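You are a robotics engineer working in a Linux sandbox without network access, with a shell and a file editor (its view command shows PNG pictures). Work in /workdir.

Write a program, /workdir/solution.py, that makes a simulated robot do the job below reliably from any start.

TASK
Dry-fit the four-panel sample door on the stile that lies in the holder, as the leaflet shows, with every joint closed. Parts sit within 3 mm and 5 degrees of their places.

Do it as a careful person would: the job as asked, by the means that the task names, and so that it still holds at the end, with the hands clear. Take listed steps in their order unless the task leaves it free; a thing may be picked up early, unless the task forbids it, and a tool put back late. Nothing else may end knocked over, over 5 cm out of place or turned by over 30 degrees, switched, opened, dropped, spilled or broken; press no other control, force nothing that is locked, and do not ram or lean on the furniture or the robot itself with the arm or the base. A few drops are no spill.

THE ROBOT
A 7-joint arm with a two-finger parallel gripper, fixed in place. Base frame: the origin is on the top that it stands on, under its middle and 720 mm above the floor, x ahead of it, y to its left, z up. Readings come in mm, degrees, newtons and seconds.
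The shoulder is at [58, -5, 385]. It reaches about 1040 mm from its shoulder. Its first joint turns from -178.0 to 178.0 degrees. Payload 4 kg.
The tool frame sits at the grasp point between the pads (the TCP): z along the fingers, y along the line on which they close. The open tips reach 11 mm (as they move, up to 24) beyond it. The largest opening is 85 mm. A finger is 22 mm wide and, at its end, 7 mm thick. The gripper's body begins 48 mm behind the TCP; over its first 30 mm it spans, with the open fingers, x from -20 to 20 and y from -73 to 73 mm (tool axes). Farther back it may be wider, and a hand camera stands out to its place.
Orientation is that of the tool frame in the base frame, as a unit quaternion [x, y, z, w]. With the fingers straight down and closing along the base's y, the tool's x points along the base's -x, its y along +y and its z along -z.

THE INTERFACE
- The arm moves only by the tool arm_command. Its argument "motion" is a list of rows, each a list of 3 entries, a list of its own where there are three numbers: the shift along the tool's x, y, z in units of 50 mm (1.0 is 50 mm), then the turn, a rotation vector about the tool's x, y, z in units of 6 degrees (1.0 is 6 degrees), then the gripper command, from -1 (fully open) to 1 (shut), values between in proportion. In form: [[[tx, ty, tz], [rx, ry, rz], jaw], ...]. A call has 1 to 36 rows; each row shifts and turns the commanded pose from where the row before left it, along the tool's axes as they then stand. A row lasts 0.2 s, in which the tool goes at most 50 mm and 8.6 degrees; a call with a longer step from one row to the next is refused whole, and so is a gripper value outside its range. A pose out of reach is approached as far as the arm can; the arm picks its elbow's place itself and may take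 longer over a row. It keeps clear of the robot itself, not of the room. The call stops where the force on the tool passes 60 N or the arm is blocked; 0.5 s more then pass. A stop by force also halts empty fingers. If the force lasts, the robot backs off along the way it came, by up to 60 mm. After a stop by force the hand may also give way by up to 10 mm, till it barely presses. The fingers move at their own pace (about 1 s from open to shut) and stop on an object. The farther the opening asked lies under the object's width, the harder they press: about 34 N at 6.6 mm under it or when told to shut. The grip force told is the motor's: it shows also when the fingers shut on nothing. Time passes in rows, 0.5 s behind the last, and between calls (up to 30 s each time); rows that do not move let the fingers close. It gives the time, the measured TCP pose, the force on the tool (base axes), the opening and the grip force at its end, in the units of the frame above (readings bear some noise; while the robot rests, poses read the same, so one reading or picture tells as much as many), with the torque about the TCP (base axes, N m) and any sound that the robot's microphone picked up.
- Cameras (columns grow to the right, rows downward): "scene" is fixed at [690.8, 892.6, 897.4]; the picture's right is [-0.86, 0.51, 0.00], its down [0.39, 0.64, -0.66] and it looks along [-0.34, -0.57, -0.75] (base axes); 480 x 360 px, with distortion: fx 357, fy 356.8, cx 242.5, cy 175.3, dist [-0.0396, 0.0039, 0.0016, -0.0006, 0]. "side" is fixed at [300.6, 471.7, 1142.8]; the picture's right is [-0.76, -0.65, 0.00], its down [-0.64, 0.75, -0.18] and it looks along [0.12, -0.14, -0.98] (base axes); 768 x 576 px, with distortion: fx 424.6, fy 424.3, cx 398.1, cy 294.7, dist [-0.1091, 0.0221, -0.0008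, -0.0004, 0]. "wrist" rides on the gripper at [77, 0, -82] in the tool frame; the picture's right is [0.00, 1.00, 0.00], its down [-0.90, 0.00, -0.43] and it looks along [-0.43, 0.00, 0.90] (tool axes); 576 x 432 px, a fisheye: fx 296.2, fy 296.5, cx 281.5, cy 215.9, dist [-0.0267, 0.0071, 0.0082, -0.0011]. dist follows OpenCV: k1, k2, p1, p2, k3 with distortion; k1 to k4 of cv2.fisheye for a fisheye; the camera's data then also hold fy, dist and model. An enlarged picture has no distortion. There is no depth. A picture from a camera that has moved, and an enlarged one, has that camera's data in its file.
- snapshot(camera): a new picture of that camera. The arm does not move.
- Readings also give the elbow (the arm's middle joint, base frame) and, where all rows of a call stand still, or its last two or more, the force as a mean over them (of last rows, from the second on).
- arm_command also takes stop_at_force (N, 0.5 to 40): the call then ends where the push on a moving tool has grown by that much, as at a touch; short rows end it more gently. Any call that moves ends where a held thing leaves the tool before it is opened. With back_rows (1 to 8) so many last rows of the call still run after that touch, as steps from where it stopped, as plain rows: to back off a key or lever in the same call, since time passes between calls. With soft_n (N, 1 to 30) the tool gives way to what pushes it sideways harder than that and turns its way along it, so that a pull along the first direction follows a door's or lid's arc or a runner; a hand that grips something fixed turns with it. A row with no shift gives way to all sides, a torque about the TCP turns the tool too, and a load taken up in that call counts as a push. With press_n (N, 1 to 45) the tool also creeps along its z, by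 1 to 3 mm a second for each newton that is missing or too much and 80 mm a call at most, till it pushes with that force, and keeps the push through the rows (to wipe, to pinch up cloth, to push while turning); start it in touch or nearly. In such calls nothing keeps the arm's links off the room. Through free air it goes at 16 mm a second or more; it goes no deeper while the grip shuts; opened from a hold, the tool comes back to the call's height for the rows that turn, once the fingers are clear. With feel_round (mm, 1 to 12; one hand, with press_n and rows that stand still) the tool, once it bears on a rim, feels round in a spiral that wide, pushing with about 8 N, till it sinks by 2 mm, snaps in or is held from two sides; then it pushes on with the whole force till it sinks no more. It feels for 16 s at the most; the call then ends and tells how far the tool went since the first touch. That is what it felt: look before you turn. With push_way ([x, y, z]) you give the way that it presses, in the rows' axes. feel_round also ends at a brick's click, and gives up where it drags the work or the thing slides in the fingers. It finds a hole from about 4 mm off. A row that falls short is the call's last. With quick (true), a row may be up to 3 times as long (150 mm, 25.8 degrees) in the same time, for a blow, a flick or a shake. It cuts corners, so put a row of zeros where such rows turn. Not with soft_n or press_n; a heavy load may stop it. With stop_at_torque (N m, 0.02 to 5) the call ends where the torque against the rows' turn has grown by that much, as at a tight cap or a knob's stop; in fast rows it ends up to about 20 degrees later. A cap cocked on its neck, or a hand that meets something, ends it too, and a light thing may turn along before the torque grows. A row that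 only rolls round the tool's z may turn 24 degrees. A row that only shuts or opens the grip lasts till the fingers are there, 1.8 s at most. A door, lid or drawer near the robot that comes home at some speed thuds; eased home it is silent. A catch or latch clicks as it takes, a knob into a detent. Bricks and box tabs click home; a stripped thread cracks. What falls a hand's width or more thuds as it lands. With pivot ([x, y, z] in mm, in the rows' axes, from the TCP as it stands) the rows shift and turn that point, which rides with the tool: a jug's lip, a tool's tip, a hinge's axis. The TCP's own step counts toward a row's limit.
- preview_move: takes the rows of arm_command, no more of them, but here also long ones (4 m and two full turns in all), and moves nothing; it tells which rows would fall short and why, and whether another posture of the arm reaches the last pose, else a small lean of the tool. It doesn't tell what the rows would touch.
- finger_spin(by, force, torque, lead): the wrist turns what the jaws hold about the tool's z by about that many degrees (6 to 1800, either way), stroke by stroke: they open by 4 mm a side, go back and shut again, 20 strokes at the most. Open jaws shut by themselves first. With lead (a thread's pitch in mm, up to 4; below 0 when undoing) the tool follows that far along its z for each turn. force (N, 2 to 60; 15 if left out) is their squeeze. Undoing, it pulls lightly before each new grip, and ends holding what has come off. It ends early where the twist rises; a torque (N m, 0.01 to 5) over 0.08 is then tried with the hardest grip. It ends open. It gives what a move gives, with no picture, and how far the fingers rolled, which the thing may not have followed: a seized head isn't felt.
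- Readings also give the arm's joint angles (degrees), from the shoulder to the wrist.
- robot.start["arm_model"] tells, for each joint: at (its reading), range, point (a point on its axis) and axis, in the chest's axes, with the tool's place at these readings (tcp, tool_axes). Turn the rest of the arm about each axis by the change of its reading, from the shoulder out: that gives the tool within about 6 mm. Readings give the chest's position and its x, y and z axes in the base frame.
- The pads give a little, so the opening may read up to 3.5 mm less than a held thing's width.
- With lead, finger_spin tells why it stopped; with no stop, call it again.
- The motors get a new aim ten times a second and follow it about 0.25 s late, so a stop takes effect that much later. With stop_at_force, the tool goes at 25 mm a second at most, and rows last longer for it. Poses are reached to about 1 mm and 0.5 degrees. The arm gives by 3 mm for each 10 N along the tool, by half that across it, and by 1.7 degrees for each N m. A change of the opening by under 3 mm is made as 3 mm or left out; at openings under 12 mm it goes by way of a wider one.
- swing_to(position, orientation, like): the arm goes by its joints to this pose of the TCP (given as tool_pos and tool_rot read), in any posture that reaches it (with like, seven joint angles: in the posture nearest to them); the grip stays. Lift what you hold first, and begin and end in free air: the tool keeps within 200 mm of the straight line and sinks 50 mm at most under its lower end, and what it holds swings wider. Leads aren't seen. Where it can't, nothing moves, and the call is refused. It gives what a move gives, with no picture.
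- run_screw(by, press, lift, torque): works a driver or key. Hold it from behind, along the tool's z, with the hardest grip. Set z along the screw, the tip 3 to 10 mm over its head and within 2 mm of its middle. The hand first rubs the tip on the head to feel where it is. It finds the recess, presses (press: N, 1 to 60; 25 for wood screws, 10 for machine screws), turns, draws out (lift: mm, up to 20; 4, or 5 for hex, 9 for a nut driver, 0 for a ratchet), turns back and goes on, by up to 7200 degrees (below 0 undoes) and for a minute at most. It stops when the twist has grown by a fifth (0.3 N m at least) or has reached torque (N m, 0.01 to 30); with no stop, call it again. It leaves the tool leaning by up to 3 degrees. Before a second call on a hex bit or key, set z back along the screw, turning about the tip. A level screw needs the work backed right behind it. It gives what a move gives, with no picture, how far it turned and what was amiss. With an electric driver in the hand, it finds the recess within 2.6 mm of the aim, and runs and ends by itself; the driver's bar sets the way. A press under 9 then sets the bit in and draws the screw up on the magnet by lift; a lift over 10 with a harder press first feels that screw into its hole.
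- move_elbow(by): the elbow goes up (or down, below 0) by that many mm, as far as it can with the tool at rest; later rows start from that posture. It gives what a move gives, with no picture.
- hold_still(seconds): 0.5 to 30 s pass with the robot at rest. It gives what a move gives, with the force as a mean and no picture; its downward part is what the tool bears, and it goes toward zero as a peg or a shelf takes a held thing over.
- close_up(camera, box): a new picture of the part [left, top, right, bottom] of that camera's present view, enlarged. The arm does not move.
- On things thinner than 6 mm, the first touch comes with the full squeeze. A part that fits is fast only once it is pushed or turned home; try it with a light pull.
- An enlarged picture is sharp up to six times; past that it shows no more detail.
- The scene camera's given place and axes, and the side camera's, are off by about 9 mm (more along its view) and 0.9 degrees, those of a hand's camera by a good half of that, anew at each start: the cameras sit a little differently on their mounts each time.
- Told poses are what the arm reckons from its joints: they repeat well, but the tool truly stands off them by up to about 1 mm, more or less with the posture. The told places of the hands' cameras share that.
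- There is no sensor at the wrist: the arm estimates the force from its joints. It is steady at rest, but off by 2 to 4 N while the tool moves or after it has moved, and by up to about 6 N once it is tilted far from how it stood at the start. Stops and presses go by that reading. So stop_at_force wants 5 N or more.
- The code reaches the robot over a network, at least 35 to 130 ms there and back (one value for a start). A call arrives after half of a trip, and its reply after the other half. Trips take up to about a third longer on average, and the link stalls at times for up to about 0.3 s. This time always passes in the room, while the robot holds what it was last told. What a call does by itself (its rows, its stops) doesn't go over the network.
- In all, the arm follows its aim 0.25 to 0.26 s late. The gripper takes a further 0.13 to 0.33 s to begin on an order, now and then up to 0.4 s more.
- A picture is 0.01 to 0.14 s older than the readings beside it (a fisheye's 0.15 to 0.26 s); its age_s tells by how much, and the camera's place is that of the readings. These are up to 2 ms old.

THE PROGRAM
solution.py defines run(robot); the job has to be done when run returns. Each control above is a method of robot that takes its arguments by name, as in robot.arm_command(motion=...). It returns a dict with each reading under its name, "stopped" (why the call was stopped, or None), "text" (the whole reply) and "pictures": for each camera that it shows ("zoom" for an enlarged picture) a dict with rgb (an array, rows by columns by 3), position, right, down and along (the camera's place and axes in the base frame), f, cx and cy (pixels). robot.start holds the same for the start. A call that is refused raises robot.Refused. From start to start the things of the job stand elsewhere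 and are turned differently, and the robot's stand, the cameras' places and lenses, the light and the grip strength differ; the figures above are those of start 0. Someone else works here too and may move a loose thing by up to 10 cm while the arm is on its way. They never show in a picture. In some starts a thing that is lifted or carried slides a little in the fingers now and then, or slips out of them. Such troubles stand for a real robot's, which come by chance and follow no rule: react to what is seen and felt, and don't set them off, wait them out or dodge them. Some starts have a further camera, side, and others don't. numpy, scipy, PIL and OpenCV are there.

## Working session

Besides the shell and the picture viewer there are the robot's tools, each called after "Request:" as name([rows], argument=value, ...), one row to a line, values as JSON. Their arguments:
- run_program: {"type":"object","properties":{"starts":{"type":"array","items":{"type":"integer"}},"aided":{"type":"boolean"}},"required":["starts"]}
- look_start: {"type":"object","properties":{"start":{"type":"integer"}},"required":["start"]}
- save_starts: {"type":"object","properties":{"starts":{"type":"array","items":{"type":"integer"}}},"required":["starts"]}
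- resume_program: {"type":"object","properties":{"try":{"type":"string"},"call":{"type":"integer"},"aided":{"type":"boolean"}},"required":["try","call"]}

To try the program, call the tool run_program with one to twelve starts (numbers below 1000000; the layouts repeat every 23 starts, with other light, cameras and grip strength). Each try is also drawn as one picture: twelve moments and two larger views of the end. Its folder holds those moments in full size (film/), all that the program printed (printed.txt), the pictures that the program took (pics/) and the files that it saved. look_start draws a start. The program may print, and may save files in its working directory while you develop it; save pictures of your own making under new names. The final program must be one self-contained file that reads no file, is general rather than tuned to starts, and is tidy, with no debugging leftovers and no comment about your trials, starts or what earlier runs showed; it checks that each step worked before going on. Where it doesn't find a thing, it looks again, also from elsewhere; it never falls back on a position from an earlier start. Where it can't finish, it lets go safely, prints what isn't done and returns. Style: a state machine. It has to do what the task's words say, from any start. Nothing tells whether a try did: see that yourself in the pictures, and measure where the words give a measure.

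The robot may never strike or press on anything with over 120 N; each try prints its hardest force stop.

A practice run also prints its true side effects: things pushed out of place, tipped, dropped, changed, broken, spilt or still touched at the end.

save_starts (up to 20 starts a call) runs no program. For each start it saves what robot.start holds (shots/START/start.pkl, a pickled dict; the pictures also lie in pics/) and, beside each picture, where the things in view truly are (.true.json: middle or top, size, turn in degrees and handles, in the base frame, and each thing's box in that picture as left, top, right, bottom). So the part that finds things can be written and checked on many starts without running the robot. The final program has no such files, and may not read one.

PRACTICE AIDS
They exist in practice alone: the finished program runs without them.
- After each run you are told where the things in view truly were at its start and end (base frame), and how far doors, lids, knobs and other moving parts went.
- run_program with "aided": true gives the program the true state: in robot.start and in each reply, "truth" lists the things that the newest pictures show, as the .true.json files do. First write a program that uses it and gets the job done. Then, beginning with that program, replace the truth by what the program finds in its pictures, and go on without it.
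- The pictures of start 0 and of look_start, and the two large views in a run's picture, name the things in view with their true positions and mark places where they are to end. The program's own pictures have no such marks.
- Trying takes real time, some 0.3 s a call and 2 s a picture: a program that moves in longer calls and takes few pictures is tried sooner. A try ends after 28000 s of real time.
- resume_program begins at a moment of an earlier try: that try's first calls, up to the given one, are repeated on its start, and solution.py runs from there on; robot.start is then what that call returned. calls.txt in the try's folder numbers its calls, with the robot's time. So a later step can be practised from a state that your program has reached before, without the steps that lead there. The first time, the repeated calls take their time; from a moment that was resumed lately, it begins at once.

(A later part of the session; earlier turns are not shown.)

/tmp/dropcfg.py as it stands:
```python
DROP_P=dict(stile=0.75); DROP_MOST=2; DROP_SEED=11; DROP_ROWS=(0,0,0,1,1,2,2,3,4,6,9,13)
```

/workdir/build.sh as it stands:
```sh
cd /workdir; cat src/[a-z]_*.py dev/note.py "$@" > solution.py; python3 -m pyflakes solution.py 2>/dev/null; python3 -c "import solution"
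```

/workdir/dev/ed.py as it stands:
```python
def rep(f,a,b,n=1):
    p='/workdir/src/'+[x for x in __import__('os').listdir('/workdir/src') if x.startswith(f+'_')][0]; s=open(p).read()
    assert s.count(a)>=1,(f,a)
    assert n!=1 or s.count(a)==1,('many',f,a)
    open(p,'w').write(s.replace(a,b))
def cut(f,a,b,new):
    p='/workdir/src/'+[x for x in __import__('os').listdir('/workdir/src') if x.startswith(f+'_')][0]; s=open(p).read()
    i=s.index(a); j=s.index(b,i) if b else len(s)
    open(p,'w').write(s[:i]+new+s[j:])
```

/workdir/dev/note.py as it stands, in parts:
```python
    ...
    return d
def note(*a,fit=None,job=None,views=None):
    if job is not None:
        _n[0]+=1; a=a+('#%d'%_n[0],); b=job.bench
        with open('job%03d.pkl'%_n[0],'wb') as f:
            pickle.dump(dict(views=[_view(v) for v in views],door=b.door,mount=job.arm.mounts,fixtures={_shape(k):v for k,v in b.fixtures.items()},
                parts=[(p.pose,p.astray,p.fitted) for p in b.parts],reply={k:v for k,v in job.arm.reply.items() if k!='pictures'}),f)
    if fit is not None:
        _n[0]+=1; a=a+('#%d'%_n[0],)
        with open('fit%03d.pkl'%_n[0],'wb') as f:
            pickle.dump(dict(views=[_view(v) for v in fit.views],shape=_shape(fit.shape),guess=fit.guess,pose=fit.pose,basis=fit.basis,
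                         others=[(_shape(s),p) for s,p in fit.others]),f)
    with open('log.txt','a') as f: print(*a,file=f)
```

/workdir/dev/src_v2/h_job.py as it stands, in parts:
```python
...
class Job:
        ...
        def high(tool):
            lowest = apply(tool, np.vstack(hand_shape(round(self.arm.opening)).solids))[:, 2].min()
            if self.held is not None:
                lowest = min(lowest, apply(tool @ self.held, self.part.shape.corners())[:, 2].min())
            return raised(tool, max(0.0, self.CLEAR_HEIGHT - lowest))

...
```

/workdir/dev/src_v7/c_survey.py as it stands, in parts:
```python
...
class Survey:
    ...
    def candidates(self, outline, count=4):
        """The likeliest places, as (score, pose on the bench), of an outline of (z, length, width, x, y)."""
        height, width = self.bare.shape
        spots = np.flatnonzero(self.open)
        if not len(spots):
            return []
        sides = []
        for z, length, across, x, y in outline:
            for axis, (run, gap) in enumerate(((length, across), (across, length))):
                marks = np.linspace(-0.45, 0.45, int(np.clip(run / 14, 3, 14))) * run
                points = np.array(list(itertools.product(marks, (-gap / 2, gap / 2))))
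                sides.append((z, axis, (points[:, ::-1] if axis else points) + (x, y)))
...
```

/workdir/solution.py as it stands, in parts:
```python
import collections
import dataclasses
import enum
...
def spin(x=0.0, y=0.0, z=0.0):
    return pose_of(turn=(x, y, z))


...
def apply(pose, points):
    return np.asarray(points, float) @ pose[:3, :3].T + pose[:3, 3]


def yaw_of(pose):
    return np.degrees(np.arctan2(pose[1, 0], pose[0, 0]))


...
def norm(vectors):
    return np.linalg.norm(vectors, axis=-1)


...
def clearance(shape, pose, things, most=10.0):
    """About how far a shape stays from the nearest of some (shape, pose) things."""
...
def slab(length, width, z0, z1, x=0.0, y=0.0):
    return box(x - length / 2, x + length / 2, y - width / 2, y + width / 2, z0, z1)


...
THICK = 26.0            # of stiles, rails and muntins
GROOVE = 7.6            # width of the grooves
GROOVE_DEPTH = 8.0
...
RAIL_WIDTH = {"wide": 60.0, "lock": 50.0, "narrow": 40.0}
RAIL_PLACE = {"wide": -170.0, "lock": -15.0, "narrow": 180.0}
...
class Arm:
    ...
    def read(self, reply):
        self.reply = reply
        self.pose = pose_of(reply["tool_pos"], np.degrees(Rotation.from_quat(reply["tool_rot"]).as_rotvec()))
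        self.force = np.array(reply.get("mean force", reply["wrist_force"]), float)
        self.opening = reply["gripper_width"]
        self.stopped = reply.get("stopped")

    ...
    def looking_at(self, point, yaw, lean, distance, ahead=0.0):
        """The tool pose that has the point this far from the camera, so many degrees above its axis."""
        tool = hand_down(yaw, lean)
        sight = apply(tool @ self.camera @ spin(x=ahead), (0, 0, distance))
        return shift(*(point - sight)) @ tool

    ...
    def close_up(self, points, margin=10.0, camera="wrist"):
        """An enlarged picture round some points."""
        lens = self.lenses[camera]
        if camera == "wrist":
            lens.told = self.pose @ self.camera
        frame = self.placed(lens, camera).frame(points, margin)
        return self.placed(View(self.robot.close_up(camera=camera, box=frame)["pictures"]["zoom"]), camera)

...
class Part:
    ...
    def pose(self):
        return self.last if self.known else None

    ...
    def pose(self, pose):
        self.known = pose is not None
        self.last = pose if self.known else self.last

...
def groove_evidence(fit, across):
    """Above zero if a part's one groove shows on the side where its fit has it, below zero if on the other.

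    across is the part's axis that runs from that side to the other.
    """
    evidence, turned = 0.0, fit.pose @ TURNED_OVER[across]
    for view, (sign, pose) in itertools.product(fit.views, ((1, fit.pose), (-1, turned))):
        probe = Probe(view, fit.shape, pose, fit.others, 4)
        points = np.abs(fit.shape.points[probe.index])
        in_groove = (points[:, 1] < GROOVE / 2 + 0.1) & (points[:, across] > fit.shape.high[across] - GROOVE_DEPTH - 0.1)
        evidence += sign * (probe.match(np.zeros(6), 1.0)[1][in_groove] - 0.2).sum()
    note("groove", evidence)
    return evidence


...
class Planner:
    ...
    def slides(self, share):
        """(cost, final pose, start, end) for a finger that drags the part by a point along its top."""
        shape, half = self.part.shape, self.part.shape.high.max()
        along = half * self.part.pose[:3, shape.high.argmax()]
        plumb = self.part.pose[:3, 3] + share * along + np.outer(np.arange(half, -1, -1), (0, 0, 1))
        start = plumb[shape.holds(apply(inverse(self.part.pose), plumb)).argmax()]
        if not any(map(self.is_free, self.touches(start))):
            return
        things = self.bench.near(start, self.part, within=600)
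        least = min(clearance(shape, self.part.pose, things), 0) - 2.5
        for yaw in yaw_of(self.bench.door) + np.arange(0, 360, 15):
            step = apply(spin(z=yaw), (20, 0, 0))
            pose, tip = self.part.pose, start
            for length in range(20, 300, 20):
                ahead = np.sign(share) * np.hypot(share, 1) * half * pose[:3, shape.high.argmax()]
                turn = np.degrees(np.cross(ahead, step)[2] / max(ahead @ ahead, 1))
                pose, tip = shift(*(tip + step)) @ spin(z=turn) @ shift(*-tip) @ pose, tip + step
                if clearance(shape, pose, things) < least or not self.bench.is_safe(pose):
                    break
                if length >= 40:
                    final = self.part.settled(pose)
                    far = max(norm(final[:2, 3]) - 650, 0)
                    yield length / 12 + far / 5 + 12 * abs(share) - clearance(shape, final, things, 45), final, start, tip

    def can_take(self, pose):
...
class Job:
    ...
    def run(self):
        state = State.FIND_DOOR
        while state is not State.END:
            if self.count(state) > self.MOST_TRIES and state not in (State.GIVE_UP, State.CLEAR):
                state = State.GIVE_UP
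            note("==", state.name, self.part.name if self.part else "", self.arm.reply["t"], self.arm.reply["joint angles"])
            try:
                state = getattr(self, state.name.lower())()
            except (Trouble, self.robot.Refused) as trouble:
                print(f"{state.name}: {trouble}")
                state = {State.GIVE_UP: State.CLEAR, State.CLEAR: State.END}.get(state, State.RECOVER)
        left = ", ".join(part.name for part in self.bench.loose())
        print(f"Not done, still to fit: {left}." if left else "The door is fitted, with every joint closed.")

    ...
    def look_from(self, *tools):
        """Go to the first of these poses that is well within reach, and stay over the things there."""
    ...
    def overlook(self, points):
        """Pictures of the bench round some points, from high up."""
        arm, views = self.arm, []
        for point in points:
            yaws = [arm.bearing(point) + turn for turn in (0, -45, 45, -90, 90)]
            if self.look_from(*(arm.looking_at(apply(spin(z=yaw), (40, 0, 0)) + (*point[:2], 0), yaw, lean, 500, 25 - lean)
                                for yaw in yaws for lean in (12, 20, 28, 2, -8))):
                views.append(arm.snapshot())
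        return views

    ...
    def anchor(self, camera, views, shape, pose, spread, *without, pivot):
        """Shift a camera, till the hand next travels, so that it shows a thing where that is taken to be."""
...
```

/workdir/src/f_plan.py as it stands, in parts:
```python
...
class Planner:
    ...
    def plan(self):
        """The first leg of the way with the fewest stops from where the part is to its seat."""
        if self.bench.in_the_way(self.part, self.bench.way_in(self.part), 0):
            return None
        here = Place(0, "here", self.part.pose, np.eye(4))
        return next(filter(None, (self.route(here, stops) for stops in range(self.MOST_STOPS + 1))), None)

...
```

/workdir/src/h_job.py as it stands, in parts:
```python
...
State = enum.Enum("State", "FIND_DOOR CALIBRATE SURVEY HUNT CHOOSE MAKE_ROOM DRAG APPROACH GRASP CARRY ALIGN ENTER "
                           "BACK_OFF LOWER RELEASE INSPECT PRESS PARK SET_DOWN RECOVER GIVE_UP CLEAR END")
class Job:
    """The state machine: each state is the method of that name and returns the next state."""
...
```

```bash
cd /workdir; sed -n 341,650p src/h_job.py
```

```text
        tool = part.pose @ offset
        arm.follow([withdrawn(tool, 50), tool], step=10, stop_at_force=Steering.TOUCH)
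        if norm(between(tool, arm.pose)[:3]) > 5:
            note("MET", between(tool, arm.pose).round(1), arm.force, arm.stopped)
            raise Trouble("the hand met something on its way down")
        arm.follow([raised(arm.aim, 1.5)] * bool(arm.stopped), rest=0)
        arm.grip(0)
        note("opening", arm.opening, "force", arm.force, "off", between(tool, arm.pose).round(2))
        if not plan.grip.holds(arm.opening):
            raise Trouble("the grip missed")
        part.held = shift(y=plan.aside) @ inverse(arm.pose) @ part.pose
        if not self.look_in_hand(1.0 if part.astray else 0.3):
            part.held = None
            raise Trouble("the part is not in the fingers as it should be")
        arm.move(raised(arm.aim, 35), step=5, stop_at_force=20)
        part.failures.pop()
        return State.CARRY

    def look_in_hand(self, slide=1.0):
        """Find how the part sits in the fingers, where it may have slid or swung; False if it doesn't show."""
        part, arm, grip = self.part, self.arm, self.plan.grip
        view = arm.close_up(apply(arm.pose @ part.held, part.shape.points), 18)
        tool = view.hand
        closing, plumb = np.eye(3)[grip.axis], np.abs((tool @ part.held)[2, :3])
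        spread = np.r_[np.maximum(2 - 0.8 * closing, 4 * plumb), 2.5 * closing + (1 - closing) * (0.7 - 0.3 * plumb)]
        spread = np.minimum(spread, np.maximum(slide * spread, (1.2, 1.2, 1.2, 0.6, 0.6, 0.6)))
        pivot = apply(inverse(part.held), (0, 0, 5))
        fits = []
        for swing, sag in ((0, 0), (0, 10), (7, 4), (-7, 4), (15, 4), (-15, 4), (0, 20), (25, 4), (-25, 4)):
            guess = raised(tool @ shift(z=5) @ spin(y=swing) @ shift(z=-5) @ part.held, -sag)
            fits.append(self.measure([view], part.shape, guess, spread, part, pivot=pivot))
            if fits[-1].score > 0.72:
                break
        fit = max(fits, key=lambda fit: fit.score)
        if fit.score < 0.58:
            return False
        if "scene" in arm.anchors:
            views, fits = [view] + self.scene_views(fit.pose), []
            for along in (0, 6, -6, 12, -12, 19, -19):
                fits.append(self.measure(views, part.shape, fit.pose @ shift(along), (1.5, 1, 1.5, 0.7, 1, 0.4), part))
                if fits[-1].support[0] > 0.55:
                    break
            both = max(fits, key=lambda fit: fit.score + fit.support[0])
            fit = both if both.score > min(0.72, fit.score - 0.05) else fit
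        part.pose, part.held = fit.pose, inverse(tool) @ fit.pose
        note("   in hand", twist_of(grip.pose @ part.held).round(2))
        return True

    def scene_views(self, pose, below=0.0):
        """Enlarged pictures from the fixed camera of the part in some pose, and of what is round and below it."""
        corners = apply(pose, self.part.shape.corners() * 1.1)
        halves = [corners[:4], corners[4:]] if self.part.kind == "stile" else [corners]
        return [self.arm.close_up(np.vstack([half, half - (0, 0, below)]), 6, "scene") for half in halves]

    # -- carrying and fitting

    def gates(self):
        """The heights over its place at which the part has to find an opening."""
        return {"seat": self.part.gates, "slot": [SLOT_TOP - SLOT_FLOOR], "spot": []}[self.plan.place.kind]

    def clear_height(self):
        return self.part.clear if self.plan.place.kind == "seat" else sum(self.gates())

    def hover(self):
        """The tool pose that holds the part a little above all that is at its place."""
        return raised(self.plan.place.target, self.clear_height() + self.HOVER) @ inverse(self.part.held)

    def carry(self):
        self.travel(self.hover())
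        return State.ALIGN

    def rail_views(self):
        """Pictures of the tops of the rails: the one ahead of the hand, or for the top stile all three."""
        part, arm, hover = self.part, self.arm, self.hover()
        camera, views = hover @ arm.camera, []
        rails = sorted(self.bench.rails(), key=lambda rail: norm(rail.pose[:2, 3] - camera[:2, 3]))
        if part.kind != "stile":
            rails = [max((rail for rail in rails if abs(rail.seat[0, 3] - part.seat[0, 3]) < 120),
                         key=lambda rail: (rail.pose[:3, 3] - hover[:3, 3]) @ hover[:3, 0])]
        for rail in rails:
            if part.kind == "stile":
                top = apply(rail.pose, (0, 0, 80))
                rays = [camera[:3, :3] @ (side * 0.4, -0.12, 1) for side in (-1, 1)]
                tools = [shift(*(top - camera[:3, 3] - ray * (top[2] - camera[2, 3]) / ray[2])) @ hover
                         for ray in rays]
                arm.move(max(tools, key=lambda tool: min(arm.room(tool), 10)), rest=2)
            views.append(arm.close_up(apply(rail.pose, slab(RAIL_WIDTH[rail.size], THICK, 50, 94))))
        if part.kind == "stile":
            arm.move(hover)
        return views

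    def sight_place(self):
        """Set both cameras right on what the part is to go into; False if neither shows it."""
        part, arm, bench, place = self.part, self.arm, self.bench, self.plan.place
        mouth = place.site[:3, 3] + (0, 0, self.gates()[0])
        if place.kind == "slot":
            shape, pose, same = STAND, bench.fixtures[STAND], [STAND]
            views = [arm.close_up(apply(place.site, slab(150, 130, -12, 8)))]
        elif part.kind == "rail":
            shape, pose, same = STILE, bench.door, [STILE]
            views = [arm.close_up(mouth + apply(spin(z=yaw_of(pose)), slab(RAIL_WIDTH[part.size] + 50, THICK, -10, 10)))]
        else:
            shape, pose, same, views = RAIL_TOPS, bench.door, bench.rails(), self.rail_views()
        yaw = 0.7 if place.kind == "slot" else 0.3 if part.kind == "stile" else 0.05
        spread, pivot = (1.5, 1.5, 0.6, 0.1, 0.05, yaw), apply(inverse(pose), mouth)
        self.anchor("wrist", views, shape, pose, spread, *same, pivot=pivot)
        if "scene" in arm.mounts:
            views = self.scene_views(raised(place.target, self.gates()[0] + 25), 55)
            if shape is RAIL_TOPS:
                shape, same, spread = FRAME, same + [STILE], (1.5, 1.5, 0.6, 0.4, 0.05, yaw)
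            self.anchor("scene", views, shape, pose, spread, *same, pivot=pivot)
        return bool(arm.anchors)

    def align(self):
        """See the part and its place with the hand turned as it now is, and square the part up over it."""
        part, place = self.part, self.plan.place
        self.arm.anchors = {}
        if not self.look_in_hand():
            return State.SET_DOWN
        if place.kind != "spot":
            if self.sight_place():
                self.look_in_hand()
            elif self.count("unseen") > 3:
                return State.SET_DOWN
        along, across = self.NUDGES[self.tries["blocked", part] % len(self.NUDGES)]
        along *= self.free_end
        if part.kind == "panel":    # only the end under the hand lets itself be guided in
            along += 0.35 * place.site[:3, 0] @ self.hover()[:3, 0]
        self.steering = Steering(self.arm, part, self.plan.grip, place, (along, across))
        self.steering.square_up(self.clear_height() + 12)
        return State.ENTER

    def enter(self):
        """Ease the part through its openings."""
        steering = self.steering
        for gate in self.gates():
            entered = steering.ease_in(gate)
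            if entered and self.part.kind != "rail":
                self.look_in_hand(0.5)
                entered = steering.higher_end() < gate - (1.0 if "scene" in self.arm.anchors else 0.0)
                note("   higher end", round(steering.higher_end() - gate, 2), steering.misfit())
            if not entered:
                note("BLOCKED at", steering.misfit().round(2), gate, self.arm.force)
                self.tries["no mortise", self.part] += gate < TENON
                return State.BACK_OFF
        return State.LOWER

    def back_off(self):
        """The part is held up: lift it and try a little to one side, or in the end take it anew."""
        part, steering = self.part, self.steering
        turn = self.count("blocked") % len(self.NUDGES)
        if turn == 1:
            self.free_end = np.copysign(1, steering.misfit()[4])
        self.arm.follow([raised(self.arm.aim, self.clear_height() + self.HOVER - steering.height())], step=4)
        if turn:
            return State.ALIGN
        if self.tries.pop(("no mortise", part)) > 5 and part.kind == "stile":
            part.held = part.held @ spin(z=180)     # its groove takes the tenons but no mortise does: it is reversed
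        return State.PARK

    def lower(self):
        self.steering.aside *= self.part.tenoned
        self.steering.lower(self.plan.short, 12 if self.plan.place.kind == "seat" else 7)
        return State.RELEASE

    def let_go(self):
        arm = self.arm
        arm.follow([at_height(arm.aim, arm.pose[2, 3])], rest=0)
        arm.grip(min(self.plan.grip.width + 16, Arm.FULL_OPENING))
        self.part.pose, self.part.held = arm.pose @ self.part.held, None
        self.part.astray = True
        arm.move(withdrawn(arm.aim, 60), step=10)

    def release(self):
        self.let_go()
        return State.INSPECT if self.plan.place.kind == "seat" else State.CHOOSE

    # -- checking

    def find_in_door(self):
        """The pose of the part at or over its seat, if it shows there."""
        part, arm, bench = self.part, self.arm, self.bench
        seat = part.pose = bench.door @ part.seat
        shape, same = (STILE, [STILE]) if part.kind == "rail" else (FRAME, [STILE, *bench.rails()])
        region = np.vstack([apply(seat, part.shape.corners() * 1.2), apply(bench.door, [(part.seat[0, 3], 0, 10)])])
        views = []
        for sides, leans in (((90, -90, 0, 180), (20, 10, 30)), ((-90, 90), (-30, -20, -8)), ((-55, -125), (-30, -8))):
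            if not self.look_from(*(arm.looking_at(seat[:3, 3], yaw_of(seat) + side, lean, 300, 5)
                                    for side in sides for lean in leans)):
                continue
            shots = {"wrist": [arm.close_up(region)]}
            if "scene" in arm.mounts:
                shots["scene"] = self.scene_views(seat, 25)
            for camera, new in shots.items():
                if self.anchor(camera, new, shape, bench.door, (1, 1, 0.7, 0.1, 0.05, 0.05), *same, pivot=part.seat[:3, 3]):
                    views += new
            best = None
            for rise in np.arange(0, part.clear + 6, 12) if len(views) > 1 else ():
                fit = self.measure(views, part.shape, raised(seat, rise), (1, 0.7, 4, 0.4, 1, 0.3), part)
                best = fit if best is None or fit.score > best.score else best
                if best.score > 0.85:
                    break
            if best and best.score > 0.75 and best.covariance[2, 2] < 0.1:
                return part.pose_in(best) if part.kind == "rail" else best.pose
        return None

    def inspect(self):
        """See that the part is home; else press it there, take it anew or go looking for it."""
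        part = self.part
        part.pose, seat = self.find_in_door(), self.bench.door @ part.seat
        if part.pose is None:
            return State.SURVEY
        ends = apply(inverse(seat) @ part.pose, [(side * part.shape.high[0], 0, 0) for side in (-1, 1)])
        gap, felt, self.felt_gap = max(ends[:, 2].max(), -2 - ends[:, 2].min()), self.felt_gap, np.inf
        note("gap", ends[:, 2].round(1), "" if felt > 99 else round(felt, 1))
        if opposed(part.pose, seat):
            return State.CHOOSE
        if (gap < self.OPEN_JOINT and part.kind != "stile") or (felt < self.OPEN_JOINT and gap < TENON / 2):
            part.fitted, part.pose = True, self.bench.door @ part.seat
            return State.CHOOSE
        if gap < part.gates[-1] - 2 and self.count("open joint") % 4:
            return State.PRESS
        return State.CHOOSE

    def press(self):
        """Push the part home with the shut fingers: the stile over both ends, the others toward their higher end."""
        part, half = self.part, self.part.shape.high[0]
        spots = {"stile": (RAIL_PLACE["wide"], RAIL_PLACE["narrow"]), "rail": (0,)}
        self.felt_gap = max(map(self.push_at, spots.get(part.kind, [np.clip(part.pose[2, 0] * half, -0.6, 0.6) * half])))
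        return State.INSPECT

    def push_at(self, x):
        """Push on a point of the part's top; gives how high over its seat the fingers then feel it."""
        part, arm = self.part, self.arm
        top = part.shape.high[2]
        point = apply(part.pose, (x, 0, top))
        home = (self.bench.door @ part.seat)[2, 3] + top
        planner = Planner(arm, self.bench, part)
        tools = list(filter(planner.is_free, planner.touches((*point[:2], home))))
        if not tools:
            return np.inf
        tool = max(tools, key=lambda tool: min(arm.room(tool), 10))
        arm.set_jaw(0)
        self.travel(raised(tool, point[2] - home + 15))
        arm.follow([raised(tool, -12)], step=5, stop_at_force=20)
        gap = arm.pose[2, 3] - tool[2, 3]
        note("felt", x, gap, tilt_of(tool), arm.force, arm.stopped)
        arm.move(raised(arm.aim, 40), step=10)
        return abs(gap)

    # -- when something goes wrong

    def park(self):
        """Put a part that will not go in down somewhere, so as to take it anew."""
        part, grip = self.part, self.plan.grip
        plan = Planner(self.arm, self.bench, part).parking(Grip(0, inverse(part.held), grip.axis, grip.width))
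        if plan:
            self.plan = dataclasses.replace(self.plan, place=plan.place, short=0.0)
        return State.CARRY

    def set_down(self):
        """Lower the part, turned as it is, onto the barest spot within reach, and let go."""
        part, arm = self.part, self.arm
        corners = apply(arm.aim @ part.held, part.shape.corners())
        reach = (corners.max(0) - corners.min(0)) / 2
        for _, site in sorted(self.bench.free_spots((*[norm(reach[:2]) / 2] * 2, 0)), key=lambda spot: spot[0]):
            tool = shift(*(site[:3, 3] - corners.mean(0) + (0, 0, reach[2]))) @ arm.aim
            if arm.room(tool, raised(tool, 250)) > 2 and clearance(hand_shape(85), tool, self.bench.things(part)) > 5:
                self.travel(raised(tool, 45))
                break
        arm.follow([at_height(arm.aim, 0)], step=5, stop_at_force=8)
        self.let_go()
        part.pose = None
        return State.SURVEY

    def recover(self):
        """Back off; carry on if the part is still in the fingers, else see where things now are."""
        part, arm = self.part, self.arm
        arm.wait(1.5)
        if self.carrying() and self.plan.grip.holds(arm.opening):
            arm.follow([raised(arm.aim, 25)], step=5, stop_at_force=25)
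            return State.CARRY if self.count("hitch") % 4 else State.SET_DOWN
        over_seat = self.carrying() and norm((self.bench.door @ part.seat - arm.pose @ part.held)[:2, 3]) < 25
        if self.carrying():
            part.last, part.known, part.held, part.astray = arm.pose @ part.held, False, None, True
        if self.plan is not None:
            arm.grip(self.plan.opening)
        arm.follow([arm.eased(withdrawn(arm.aim, 40))], step=10)
        self.rise()
        if not self.bench.calibrated:
            return State.FIND_DOOR
        return State.INSPECT if over_seat else State.SURVEY

    def give_up(self):
        if self.carrying():
            self.set_down()
        return State.CLEAR

    def clear(self):
        """Take the hand well clear of the door."""
        self.rise()
        return State.END


def run(robot):
    Job(robot).run()
```

```bash
cd /workdir; cp -r src dev/src_v8; cat > /tmp/e.py <<'EOF'
exec(open('/workdir/dev/ed.py').read())
rep('a','import collections\n','''"""Dry-fit the four-panel sample door on the stile that lies in the holder.

The order is the leaflet's: three rails, two panels, two muntins, two more panels, the top stile.
Things are found by fitting the edges of their shapes to pictures. Each part is looked at before
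it is taken, again in the fingers and once more in the door, where an open joint is pressed home.
A part that has fallen is searched for, turned upright in stages and fitted.

Job, at the end of the file, is the state machine.
"""

import collections
''')
rep('e','''        in_groove = (points[:, 1] < GROOVE / 2 + 0.1) & (points[:, across] > fit.shape.high[across] - GROOVE_DEPTH - 0.1)
''','''        depths = fit.shape.high[across] - points[:, across]
        in_groove = (points[:, 1] < GROOVE / 2 + 0.1) & (depths < GROOVE_DEPTH + 0.1)
''')
rep('f','''                    far = max(norm(final[:2, 3]) - 650, 0)
                    yield length / 12 + far / 5 + 12 * abs(share) - clearance(shape, final, things, 45), final, start, tip
''','''                    cost = length / 12 + max(norm(final[:2, 3]) - 650, 0) / 5 + 12 * abs(share)
                    yield cost - clearance(shape, final, things, 45), final, start, tip
''')
rep('h','''            if self.look_from(*(arm.looking_at(apply(spin(z=yaw), (40, 0, 0)) + (*point[:2], 0), yaw, lean, 500, 25 - lean)
                                for yaw in yaws for lean in (12, 20, 28, 2, -8))):
''','''            targets = [apply(spin(z=yaw), (40, 0, 0)) + (*point[:2], 0) for yaw in yaws]
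            if self.look_from(*(arm.looking_at(target, yaw, lean, 500, 25 - lean)
                                for target, yaw in zip(targets, yaws) for lean in (12, 20, 28, 2, -8))):
''')
rep('h','''            views = [arm.close_up(mouth + apply(spin(z=yaw_of(pose)), slab(RAIL_WIDTH[part.size] + 50, THICK, -10, 10)))]
''','''            mortise = slab(RAIL_WIDTH[part.size] + 50, THICK, -10, 10)
            views = [arm.close_up(mouth + apply(spin(z=yaw_of(pose)), mortise))]
''')
rep('h','''                if self.anchor(camera, new, shape, bench.door, (1, 1, 0.7, 0.1, 0.05, 0.05), *same, pivot=part.seat[:3, 3]):
''','''                if self.anchor(camera, new, shape, bench.door, (1, 1, 0.7, 0.1, 0.05, 0.05), *same,
                               pivot=part.seat[:3, 3]):
''')
rep('h','''        spots = {"stile": (RAIL_PLACE["wide"], RAIL_PLACE["narrow"]), "rail": (0,)}
        self.felt_gap = max(map(self.push_at, spots.get(part.kind, [np.clip(part.pose[2, 0] * half, -0.6, 0.6) * half])))
''','''        toward_higher_end = np.clip(part.pose[2, 0] * half, -0.6, 0.6) * half
        spots = {"stile": (RAIL_PLACE["wide"], RAIL_PLACE["narrow"]), "rail": (0,)}.get(part.kind, (toward_higher_end,))
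        self.felt_gap = max(map(self.push_at, spots))
''')
rep('h','''            except (Trouble, self.robot.Refused) as trouble:
                print(f"{state.name}: {trouble}")
''','''            except Exception as trouble:    # a failed check, a refused call or a fit that broke down
                note("TROUBLE", repr(trouble), trouble=trouble)
                print(f"{state.name}: {trouble}")
''')
EOF
python3 /tmp/e.py
python3 - <<'EOF'
s=open('/workdir/dev/note.py').read()
s=s.replace("def note(*a,fit=None,job=None,views=None):\n","""def note(*a,fit=None,job=None,views=None,trouble=None):
    if trouble is not None and not isinstance(trouble,Trouble):
        import traceback; a=a+('CRASH',''.join(traceback.format_exception(trouble))); print('CRASH',a)
""")
open('/workdir/dev/note.py','w').write(s)
EOF
cat > dev/final.py <<'EOF'
import ast,glob
src=''.join(open(f).read() for f in sorted(glob.glob('/workdir/src/[a-z]_*.py')))
drop=set()
for n in ast.walk(ast.parse(src)):
    if isinstance(n,ast.Expr) and isinstance(n.value,ast.Call) and getattr(n.value.func,'id','')=='note':
        drop|=set(range(n.lineno,n.end_lineno+1))
out=''.join(l for i,l in enumerate(src.splitlines(True),1) if i not in drop)
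compile(out,'solution.py','exec'); assert 'note(' not in out
open('/workdir/solution.py','w').write(out)
print(len(out.splitlines()),'lines; long:',[i for i,l in enumerate(out.splitlines(),1) if len(l)>120])
# names that are defined but never used
import re,collections
t=ast.parse(out); words=collections.Counter(re.findall(r'[A-Za-z_]\w*',out))
for n in ast.walk(t):
    if isinstance(n,(ast.FunctionDef,ast.ClassDef)) and words[n.name]<2 and n.name.upper() not in words and not n.name.startswith('__'): print('unused',n.name)
    if isinstance(n,ast.Name) and isinstance(n.ctx,ast.Store) and words[n.id]<2: print('unused',n.id)
    if isinstance(n,ast.Attribute) and isinstance(n.ctx,ast.Store) and words[n.attr]<2: print('unused',n.attr)
for f in ast.walk(t):
    if isinstance(f,ast.FunctionDef):
        st={n.id for n in ast.walk(f) if isinstance(n,ast.Name) and isinstance(n.ctx,ast.Store)}|{a.arg for a in f.args.args+f.args.kwonlyargs}
        ld={n.id for n in ast.walk(f) if isinstance(n,ast.Name) and isinstance(n.ctx,ast.Load)}
        if st-ld-{'_','self'}: print('local unused',f.name,st-ld-{'_','self'})
EOF
python3 --version; python3 dev/final.py; sh build.sh; cat dev/drop.sh; cat dev/sum.sh; cat dev/x_drop.py
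```

```text
Python 3.13.15
2361 lines; long: []
local unused candidates {'height'}
# usage: drop.sh "dict" most seed [rows]
cd /workdir
echo "DROP_P=$1; DROP_MOST=$2; DROP_SEED=$3; DROP_ROWS=${4:-(0,0,0,1,1,2,2,3,4,6,9,13)}" > /tmp/dropcfg.py
sh build.sh dev/x_drop.py /tmp/dropcfg.py
for d in /workdir/runs/$1*; do echo "#### $d"; python3 - $d ${2:-200} <<'P'
import sys,re
out=[];line=''
for l in open(sys.argv[1]+'/log.txt'):
    w=l.split()
    if l.startswith('INDUCE'): out.append(line); line='DROP %s %s:'%(w[1],w[2])
    elif l.startswith('found'): line+=' found(%s)'%','.join(str(round(float(x))) for x in re.findall(r'-?[\d.]+',l)[:3])
    elif l.startswith('no plan'): line+=' NOPLAN'
    elif l.startswith('plan'):
        m=re.search(r'short \S+ (\w+) \[(.*?)\] tilts (\S+) (\S+)',l); z=round(float(m.group(2).split()[2]))
        if m.group(1)!='seat' or float(w[1])>12: line+=' %s@%d(%d/%d)'%(m.group(1),z,float(m.group(3)),float(m.group(4)))
    elif l.startswith('MET'): line+=' MET'
    elif l.startswith('BLOCKED'): line+=' blk'
    elif l.startswith('gap'): line+=' g%.0f'%max(float(x) for x in re.findall(r'-?[\d.]+',l)[:2])
    elif l.startswith('swing refused'): line+=' noswing'
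    elif l.startswith('==') and w[1] in('SURVEY','MAKE_ROOM','DRAG','PARK','SET_DOWN','GIVE_UP','RECOVER'): line+=' '+{'SURVEY':'S','RECOVER':'R'}.get(w[1],w[1])
out.append(line)
for o in out: print(' ',o[:int(sys.argv[2])])
P
done

import random as _random
class _Proxy:
    def __init__(s,robot): s.r=robot; s.row=None; s.open=0
    def __getattr__(s,k): return getattr(s.r,k)
    def arm_command(s,motion,**o):
        if s.row is None: return s.r.arm_command(motion=motion,**o)
        if s.row>=len(motion)-1 and len(motion)==36:
            s.row-=len(motion); s.row=max(s.row,0); return s.r.arm_command(motion=motion,**o)
        k=min(s.row,len(motion)-1); s.row=None
        m=[list(r) for r in motion[:k+3]]
        for r in m[k:]: r[2]=s.open
        m+=[[[0,0,0],[0,0,0],s.open]]*3
        s.r.arm_command(motion=m)
        rep=dict(s.r.arm_command(motion=[[[0,0,0],[0,0,0],1.0]]*5)); rep['stopped']='INDUCED DROP at row %d'%k
        return rep
_carry=Job.carry
def _dcarry(self):
    R=self._rng; p=self.part
    if self.tries['induced',p]<DROP_MOST and R.random()<DROP_P.get(p.kind,0):
        self.tries['induced',p]+=1
        self.robot.row=R.choice(DROP_ROWS)
        self.robot.open=float(np.clip(1-2*(self.plan.grip.width+25)/85,-1,1))
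        note('INDUCE',p.name,self.robot.row)
    return _carry(self)
Job.carry=_dcarry
def run(robot):
    j=Job(_Proxy(robot)); j._rng=_random.Random(int(abs(robot.start['pictures']['scene']['position'][0])*1000)+DROP_SEED); j.run()
```

```bash
cd /workdir; python3 - <<'EOF'
exec(open('/workdir/dev/ed.py').read())
rep('c','        height, width = self.bare.shape\n','        width = self.bare.shape[1]\n')
EOF
python3 dev/final.py; sh dev/drop.sh "dict(stile=1.0,muntin=0.15)" 1 77
```

```text
2361 lines; long: []
```

Request:
run_program(starts=[0,1,2,3,4,5,6,9], aided=true)

```text
start 0: the program ran to its end; ended at 1241 s after 684 calls; force stops 0; side effects: none; picture: runs/036_start0/film.png
truly, at the start (base frame, mm): door stile middle [368.0, 292.0, 20.0], turned 93.0 degrees; wide door rail middle [223.0, -103.0, 104.0], turned 92.0 degrees; lock rail middle [423.0, -96.0, 104.0], turned 92.0 degrees; narrow door rail middle [323.0, -99.0, 104.0], turned 92.0 degrees; short raised panel middle [395.0, 632.0, 47.0], turned 101.0 degrees; short raised panel middle [277.0, 609.0, 47.0], turned 101.0 degrees; short muntin middle [433.0, 411.0, 15.0], turned 85.0 degrees; long raised panel middle [336.0, 621.0, 47.0], turned 101.0 degrees; long raised panel middle [218.0, 597.0, 47.0], turned 101.0 degrees; long muntin middle [428.0, 190.0, 15.0], turned 95.0 degrees; door stile middle [265.0, 270.0, 32.0], turned 90.0 degrees; rail block middle [323.0, -99.0, 17.0], turned 92.0 degrees
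truly, at the end (base frame, mm): door stile middle [266.0, 271.0, 212.0], turned 90.0 degrees; wide door rail middle [266.0, 101.0, 122.0], turned 90.0 degrees; lock rail middle [266.0, 256.0, 122.0], turned 90.0 degrees; narrow door rail middle [266.0, 450.0, 122.0], turned 90.0 degrees; short raised panel middle [265.0, 181.0, 79.0], turned -90.0 degrees; short raised panel middle [266.0, 181.0, 164.0], turned -90.0 degrees; short muntin middle [265.0, 181.0, 122.0], turned 90.0 degrees; long raised panel middle [266.0, 355.0, 164.0], turned -90.0 degrees; long raised panel middle [266.0, 355.0, 79.0], turned 90.0 degrees; long muntin middle [266.0, 355.0, 122.0], turned 90.0 degrees; door stile middle [265.0, 270.0, 32.0], turned 90.0 degrees
CARRY: the arm stopped short: INDUCED DROP at row 0
The door is fitted, with every joint closed.

start 1: the program ran to its end; ended at 1206 s after 638 calls; force stops 0; side effects: none; picture: runs/036_start1/film.png
truly, at the start (base frame, mm): door stile middle [369.0, 289.0, 20.0], turned 91.0 degrees; wide door rail middle [181.0, -120.0, 104.0], turned 118.0 degrees; lock rail middle [357.0, -25.0, 104.0], turned 118.0 degrees; narrow door rail middle [269.0, -72.0, 104.0], turned 118.0 degrees; short raised panel middle [363.0, 677.0, 47.0], turned 113.0 degrees; short raised panel middle [253.0, 629.0, 47.0], turned 113.0 degrees; short muntin middle [423.0, 445.0, 15.0], turned 96.0 degrees; long raised panel middle [308.0, 653.0, 47.0], turned 113.0 degrees; long raised panel middle [198.0, 606.0, 47.0], turned 113.0 degrees; long muntin middle [431.0, 228.0, 15.0], turned 89.0 degrees; door stile middle [265.0, 270.0, 32.0], turned 90.0 degrees; leaflet middle [-27.0, 541.0, 133.0], turned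 93.0 degrees; panel stand middle [280.0, 641.0, 10.0], turned 113.0 degrees
truly, at the end (base frame, mm): door stile middle [266.0, 270.0, 212.0], turned 90.0 degrees; wide door rail middle [265.0, 100.0, 122.0], turned 90.0 degrees; lock rail middle [265.0, 255.0, 122.0], turned 90.0 degrees; narrow door rail middle [265.0, 450.0, 122.0], turned 90.0 degrees; short raised panel middle [265.0, 180.0, 164.0], turned -90.0 degrees; short raised panel middle [265.0, 180.0, 79.0], turned -90.0 degrees; short muntin middle [265.0, 180.0, 122.0], turned 90.0 degrees; long raised panel middle [265.0, 356.0, 79.0], turned -90.0 degrees; long raised panel middle [266.0, 355.0, 164.0], turned -90.0 degrees; long muntin middle [265.0, 356.0, 122.0], turned 90.0 degrees; door stile middle [265.0, 270.0, 32.0], turned 90.0 degrees
CARRY: the arm stopped short: INDUCED DROP at row 0
CARRY: the arm stopped short: INDUCED DROP at row 0
The door is fitted, with every joint closed.

start 2: the program ran to its end; ended at 1567 s after 929 calls; force stops 0; side effects: none; picture: runs/036_start2/film.png
truly, at the start (base frame, mm): door stile middle [365.0, -146.0, 20.0], turned 47.0 degrees; wide door rail middle [-55.0, -218.0, 104.0], turned 53.0 degrees; lock rail middle [105.0, -338.0, 104.0], turned 53.0 degrees; narrow door rail middle [25.0, -278.0, 104.0], turned 53.0 degrees; short raised panel middle [684.0, 148.0, 47.0], turned 61.0 degrees; short raised panel middle [579.0, 206.0, 47.0], turned 61.0 degrees; short muntin middle [537.0, -76.0, 15.0], turned 43.0 degrees; long raised panel middle [631.0, 177.0, 47.0], turned 61.0 degrees; long raised panel middle [526.0, 235.0, 47.0], turned 61.0 degrees; long muntin middle [341.0, -262.0, 15.0],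 turned 49.0 degrees; door stile middle [308.0, -67.0, 32.0], turned 45.0 degrees
truly, at the end (base frame, mm): door stile middle [308.0, -68.0, 212.0], turned 45.0 degrees; wide door rail middle [188.0, -188.0, 122.0], turned 45.0 degrees; lock rail middle [297.0, -78.0, 122.0], turned 45.0 degrees; narrow door rail middle [435.0, 60.0, 122.0], turned 45.0 degrees; short raised panel middle [244.0, -131.0, 164.0], turned -135.0 degrees; short raised panel middle [245.0, -131.0, 79.0], turned 45.0 degrees; short muntin middle [244.0, -132.0, 122.0], turned 45.0 degrees; long raised panel middle [368.0, -7.0, 164.0], turned 45.0 degrees; long raised panel middle [368.0, -7.0, 79.0], turned 45.0 degrees; long muntin middle [369.0, -7.0, 122.0], turned -135.0 degrees; door stile middle [308.0, -67.0, 32.0], turned 45.0 degrees
CARRY: the arm stopped short: INDUCED DROP at row 2
The door is fitted, with every joint closed.

start 3: the program ran to its end; ended at 1318 s after 637 calls; force stops 0; side effects: none; picture: runs/036_start3/film.png
truly, at the start (base frame, mm): door stile middle [349.0, 273.0, 20.0], turned 91.0 degrees; wide door rail middle [186.0, -90.0, 104.0], turned 84.0 degrees; lock rail middle [385.0, -110.0, 104.0], turned 84.0 degrees; narrow door rail middle [285.0, -100.0, 104.0], turned 84.0 degrees; short raised panel middle [372.0, 652.0, 47.0], turned 104.0 degrees; short raised panel middle [255.0, 623.0, 47.0], turned 104.0 degrees; short muntin middle [413.0, 388.0, 15.0], turned 92.0 degrees; long raised panel middle [313.0, 638.0, 47.0], turned 104.0 degrees; long raised panel middle [197.0, 608.0, 47.0], turned 104.0 degrees; long muntin middle [422.0, 146.0, 15.0], turned 89.0 degrees; door stile middle [265.0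, 270.0, 32.0], turned 90.0 degrees; rail block middle [285.0, -100.0, 17.0], turned 84.0 degrees
truly, at the end (base frame, mm): door stile middle [265.0, 271.0, 212.0], turned 90.0 degrees; wide door rail middle [265.0, 101.0, 122.0], turned 90.0 degrees; lock rail middle [265.0, 256.0, 122.0], turned 90.0 degrees; narrow door rail middle [265.0, 451.0, 122.0], turned 90.0 degrees; short raised panel middle [265.0, 181.0, 79.0], turned -90.0 degrees; short raised panel middle [265.0, 180.0, 164.0], turned -90.0 degrees; short muntin middle [265.0, 181.0, 122.0], turned 90.0 degrees; long raised panel middle [265.0, 355.0, 164.0], turned -90.0 degrees; long raised panel middle [265.0, 356.0, 79.0], turned -90.0 degrees; long muntin middle [265.0, 356.0, 122.0], turned 90.0 degrees; door stile middle [265.0, 270.0, 32.0], turned 90.0 degrees
CARRY: the arm stopped short: INDUCED DROP at row 0
CARRY: the arm stopped short: INDUCED DROP at row 0
CARRY: the arm stopped short: stopped in row 9: the held thing left the tool; the commanded pose is now the measured one
The door is fitted, with every joint closed.

start 4: the program ran to its end; ended at 1142 s after 623 calls; force stops 0; side effects: none; picture: runs/036_start4/film.png
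truly, at the start (base frame, mm): door stile middle [367.0, 257.0, 20.0], turned 88.0 degrees; wide door rail middle [178.0, -50.0, 104.0], turned 68.0 degrees; lock rail middle [364.0, -125.0, 104.0], turned 68.0 degrees; narrow door rail middle [271.0, -88.0, 104.0], turned 68.0 degrees; short raised panel middle [355.0, 624.0, 47.0], turned 82.0 degrees; short raised panel middle [237.0, 641.0, 47.0], turned 82.0 degrees; short muntin middle [448.0, 425.0, 15.0], turned 88.0 degrees; long raised panel middle [296.0, 633.0, 47.0], turned 82.0 degrees; long raised panel middle [177.0, 650.0, 47.0], turned 82.0 degrees; long muntin middle [438.0, 151.0, 15.0], turned 87.0 degrees; door stile middle [265.0, 270.0, 32.0], turned 90.0 degrees; leaflet middle [-18.0, 617.0, 133.0], turned 80.0 degrees
truly, at the end (base frame, mm): door stile middle [265.0, 270.0, 212.0], turned 90.0 degrees; wide door rail middle [265.0, 100.0, 122.0], turned 90.0 degrees; lock rail middle [265.0, 255.0, 122.0], turned 90.0 degrees; narrow door rail middle [265.0, 450.0, 122.0], turned 90.0 degrees; short raised panel middle [265.0, 181.0, 164.0], turned -90.0 degrees; short raised panel middle [265.0, 181.0, 79.0], turned -90.0 degrees; short muntin middle [265.0, 180.0, 122.0], turned 90.0 degrees; long raised panel middle [265.0, 354.0, 164.0], turned 90.0 degrees; long raised panel middle [265.0, 355.0, 79.0], turned -90.0 degrees; long muntin middle [265.0, 356.0, 122.0], turned 90.0 degrees; door stile middle [265.0, 270.0, 32.0], turned 90.0 degrees
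CARRY: the arm stopped short: INDUCED DROP at row 2
The door is fitted, with every joint closed.

start 5: the program ran to its end; ended at 1453 s after 700 calls; force stops 0; side effects: none; picture: runs/036_start5/film.png
truly, at the start (base frame, mm): door stile middle [370.0, -136.0, 20.0], turned 44.0 degrees; wide door rail middle [-38.0, -240.0, 104.0], turned 63.0 degrees; lock rail middle [141.0, -330.0, 104.0], turned 63.0 degrees; narrow door rail middle [51.0, -285.0, 104.0], turned 63.0 degrees; short raised panel middle [611.0, 60.0, 47.0], turned 14.0 degrees; short raised panel middle [582.0, 176.0, 47.0], turned 14.0 degrees; short muntin middle [484.0, -108.0, 15.0], turned 38.0 degrees; long raised panel middle [596.0, 118.0, 47.0], turned 14.0 degrees; long raised panel middle [567.0, 235.0, 47.0], turned 14.0 degrees; long muntin middle [357.0, -240.0, 15.0], turned 34.0 degrees; door stile middle [308.0, -67.0, 32.0], turned 45.0 degrees
truly, at the end (base frame, mm): door stile middle [308.0, -68.0, 212.0], turned 45.0 degrees; wide door rail middle [188.0, -188.0, 122.0], turned 45.0 degrees; lock rail middle [297.0, -78.0, 122.0], turned 45.0 degrees; narrow door rail middle [435.0, 60.0, 122.0], turned 45.0 degrees; short raised panel middle [244.0, -131.0, 164.0], turned -135.0 degrees; short raised panel middle [244.0, -131.0, 79.0], turned -135.0 degrees; short muntin middle [244.0, -131.0, 122.0], turned 45.0 degrees; long raised panel middle [368.0, -7.0, 79.0], turned 45.0 degrees; long raised panel middle [368.0, -7.0, 164.0], turned 45.0 degrees; long muntin middle [368.0, -7.0, 122.0], turned 45.0 degrees; door stile middle [308.0, -68.0, 32.0], turned 45.0 degrees
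CARRY: the arm stopped short: stopped in row 4: the held thing left the tool; the commanded pose is now the measured one
CARRY: the arm stopped short: stopped in row 8: the held thing left the tool; the commanded pose is now the measured one
CARRY: the arm stopped short: INDUCED DROP at row 12
The door is fitted, with every joint closed.

start 6: the program ran to its end; ended at 1178 s after 622 calls; force stops 0; side effects: none; picture: runs/036_start6/film.png
truly, at the start (base frame, mm): door stile middle [365.0, 259.0, 20.0], turned 92.0 degrees; wide door rail middle [204.0, -123.0, 104.0], turned 111.0 degrees; lock rail middle [390.0, -50.0, 104.0], turned 111.0 degrees; narrow door rail middle [297.0, -87.0, 104.0], turned 111.0 degrees; short raised panel middle [332.0, 587.0, 47.0], turned 82.0 degrees; short raised panel middle [213.0, 604.0, 47.0], turned 82.0 degrees; short muntin middle [429.0, 444.0, 15.0], turned 80.0 degrees; long raised panel middle [272.0, 595.0, 47.0], turned 82.0 degrees; long raised panel middle [153.0, 613.0, 47.0], turned 82.0 degrees; long muntin middle [425.0, 206.0, 15.0], turned 84.0 degrees; door stile middle [265.0, 270.0, 32.0], turned 90.0 degrees; rail block middle [297.0, -87.0, 17.0], turned 111.0 degrees
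truly, at the end (base frame, mm): door stile middle [266.0, 271.0, 212.0], turned 90.0 degrees; wide door rail middle [266.0, 101.0, 122.0], turned 90.0 degrees; lock rail middle [265.0, 256.0, 122.0], turned 90.0 degrees; narrow door rail middle [265.0, 451.0, 122.0], turned 90.0 degrees; short raised panel middle [265.0, 181.0, 164.0], turned -90.0 degrees; short raised panel middle [265.0, 180.0, 79.0], turned -90.0 degrees; short muntin middle [265.0, 181.0, 122.0], turned 90.0 degrees; long raised panel middle [265.0, 356.0, 164.0], turned 90.0 degrees; long raised panel middle [265.0, 356.0, 79.0], turned -90.0 degrees; long muntin middle [265.0, 355.0, 122.0], turned 90.0 degrees; door stile middle [265.0, 270.0, 32.0], turned 90.0 degrees
CARRY: the arm stopped short: INDUCED DROP at row 2
The door is fitted, with every joint closed.

start 9: the program ran to its end; ended at 1125 s after 588 calls; force stops 0; side effects: none; picture: runs/036_start9/film.png
truly, at the start (base frame, mm): door stile middle [363.0, 268.0, 20.0], turned 94.0 degrees; wide door rail middle [171.0, -198.0, 104.0], turned 117.0 degrees; lock rail middle [350.0, -107.0, 104.0], turned 117.0 degrees; narrow door rail middle [261.0, -153.0, 104.0], turned 117.0 degrees; short raised panel middle [394.0, 585.0, 47.0], turned 78.0 degrees; short raised panel middle [277.0, 611.0, 47.0], turned 78.0 degrees; short muntin middle [427.0, 344.0, 15.0], turned 92.0 degrees; long raised panel middle [335.0, 598.0, 47.0], turned 78.0 degrees; long raised panel middle [218.0, 623.0, 47.0], turned 78.0 degrees; long muntin middle [424.0, 153.0, 15.0], turned 86.0 degrees; door stile middle [265.0, 220.0, 32.0], turned 90.0 degrees
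truly, at the end (base frame, mm): door stile middle [265.0, 221.0, 212.0], turned 90.0 degrees; wide door rail middle [265.0, 51.0, 122.0], turned 90.0 degrees; lock rail middle [265.0, 206.0, 122.0], turned 90.0 degrees; narrow door rail middle [265.0, 401.0, 122.0], turned 90.0 degrees; short raised panel middle [265.0, 130.0, 79.0], turned -90.0 degrees; short raised panel middle [265.0, 131.0, 164.0], turned -90.0 degrees; short muntin middle [265.0, 131.0, 122.0], turned 90.0 degrees; long raised panel middle [265.0, 306.0, 164.0], turned 90.0 degrees; long raised panel middle [265.0, 306.0, 79.0], turned -90.0 degrees; long muntin middle [265.0, 306.0, 122.0], turned 90.0 degrees; door stile middle [265.0, 220.0, 32.0], turned 90.0 degrees
CARRY: the arm stopped short: INDUCED DROP at row 0
CARRY: the arm stopped short: INDUCED DROP at row 1
The door is fitted, with every joint closed.
```

```bash
cd /workdir; sh dev/sum.sh 036 260; cat > dev/x_setdown.py <<'EOF'

_align=Job.align
def _dalign(self):
    p=self.part
    if self.plan.place.kind=='seat' and self.tries['forced',p]==0:
        self.tries['forced',p]+=1
        pick=int(abs(self.robot.start['pictures']['scene']['position'][0])*1000)%3
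        if (p.kind,p.size,p.step) in [[('rail','lock',2),('muntin','long',4)],[('panel','short',3),('rail','wide',2)],[('panel','long',5),('muntin','short',4)]][pick]:
            note('INDUCE',p.name,'setdown'); print('forced set down',p.name); return State.SET_DOWN
        if p.kind=='stile':
            print('forced give up'); return State.GIVE_UP
    return _align(self)
Job.align=_dalign
EOF
sh build.sh dev/x_setdown.py
```

```text
#### /workdir/runs/036_start0
   S g-3 g-2 g-2 seat@79(15/14) g1 seat@79(20/19) blk g1 S found(337,621,48) g1 blk blk blk blk g2 blk g1 g1
  DROP top stile: R S found(418,298,12) spot@212(44/44) seat@212(60/29) g2 g4
#### /workdir/runs/036_start1
   noswing S g-1 g-1 g-1 seat@79(15/15) g1 seat@79(30/30) g0
  DROP short muntin: R S found(423,446,15) g0 g-1 g1 g1
  DROP top stile: R S found(405,293,12) spot@212(45/45) seat@212(60/30) g3 g2
#### /workdir/runs/036_start2
   S g-1 g-1 g-0 seat@79(15/15) blk g1 seat@79(30/30) g0 g1 g-0 g1 g0
  DROP top stile: R S found(353,-138,13) spot@212(55/34) seat@212(59/30) blk blk blk blk blk blk blk blk blk blk blk PARK spot@212(45/45) seat@212(60/30) g2 g2
#### /workdir/runs/036_start3
   S g-1 g-0 g-1 seat@79(14/15) g-0 seat@79(29/30) g1
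  DROP short muntin: R S found(415,375,14) g-0 g-0 g0 g1
  DROP top stile: R S found(349,271,20) R S found(344,274,20) seat@212(11/12) g1 g1
#### /workdir/runs/036_start4
   S g-1 g-1 g-1 seat@79(15/14) g0 seat@79(30/29) blk g1 g0 g-0 g1 g1
  DROP top stile: R S found(350,257,12) spot@212(44/44) seat@212(60/29) spot@20(44/45) g2 g1
#### /workdir/runs/036_start5
   S g-1 g-1 g-0 seat@79(15/14) R S found(595,126,47) found(611,88,35) NOPLAN spot@35(25/19) NOPLAN seat@79(29/29) g0 NOPLAN seat@79(15/14) g0 g0 g0 NOPLAN g0 NOPLAN S found(610,92,26) spot@8(2/0) R S found(566,44,35) slot@68(38/59) slot@46(27/61) g0
  DROP top stile: R g1 g1
#### /workdir/runs/036_start6
   S g-1 g-2 g-2 seat@79(15/14) g0 seat@79(30/29) g0 g0 S g0 g0 g0
  DROP top stile: R S found(337,258,18) spot@212(47/45) seat@212(60/29) blk g4 g4
#### /workdir/runs/036_start9
   S g-1 g-1 g-1 seat@79(15/14) g-0 seat@79(30/29) g0
  DROP short muntin: R S found(430,340,14) g0 g-0 g0 g0
  DROP top stile: R S found(366,271,19) g2 g1
```

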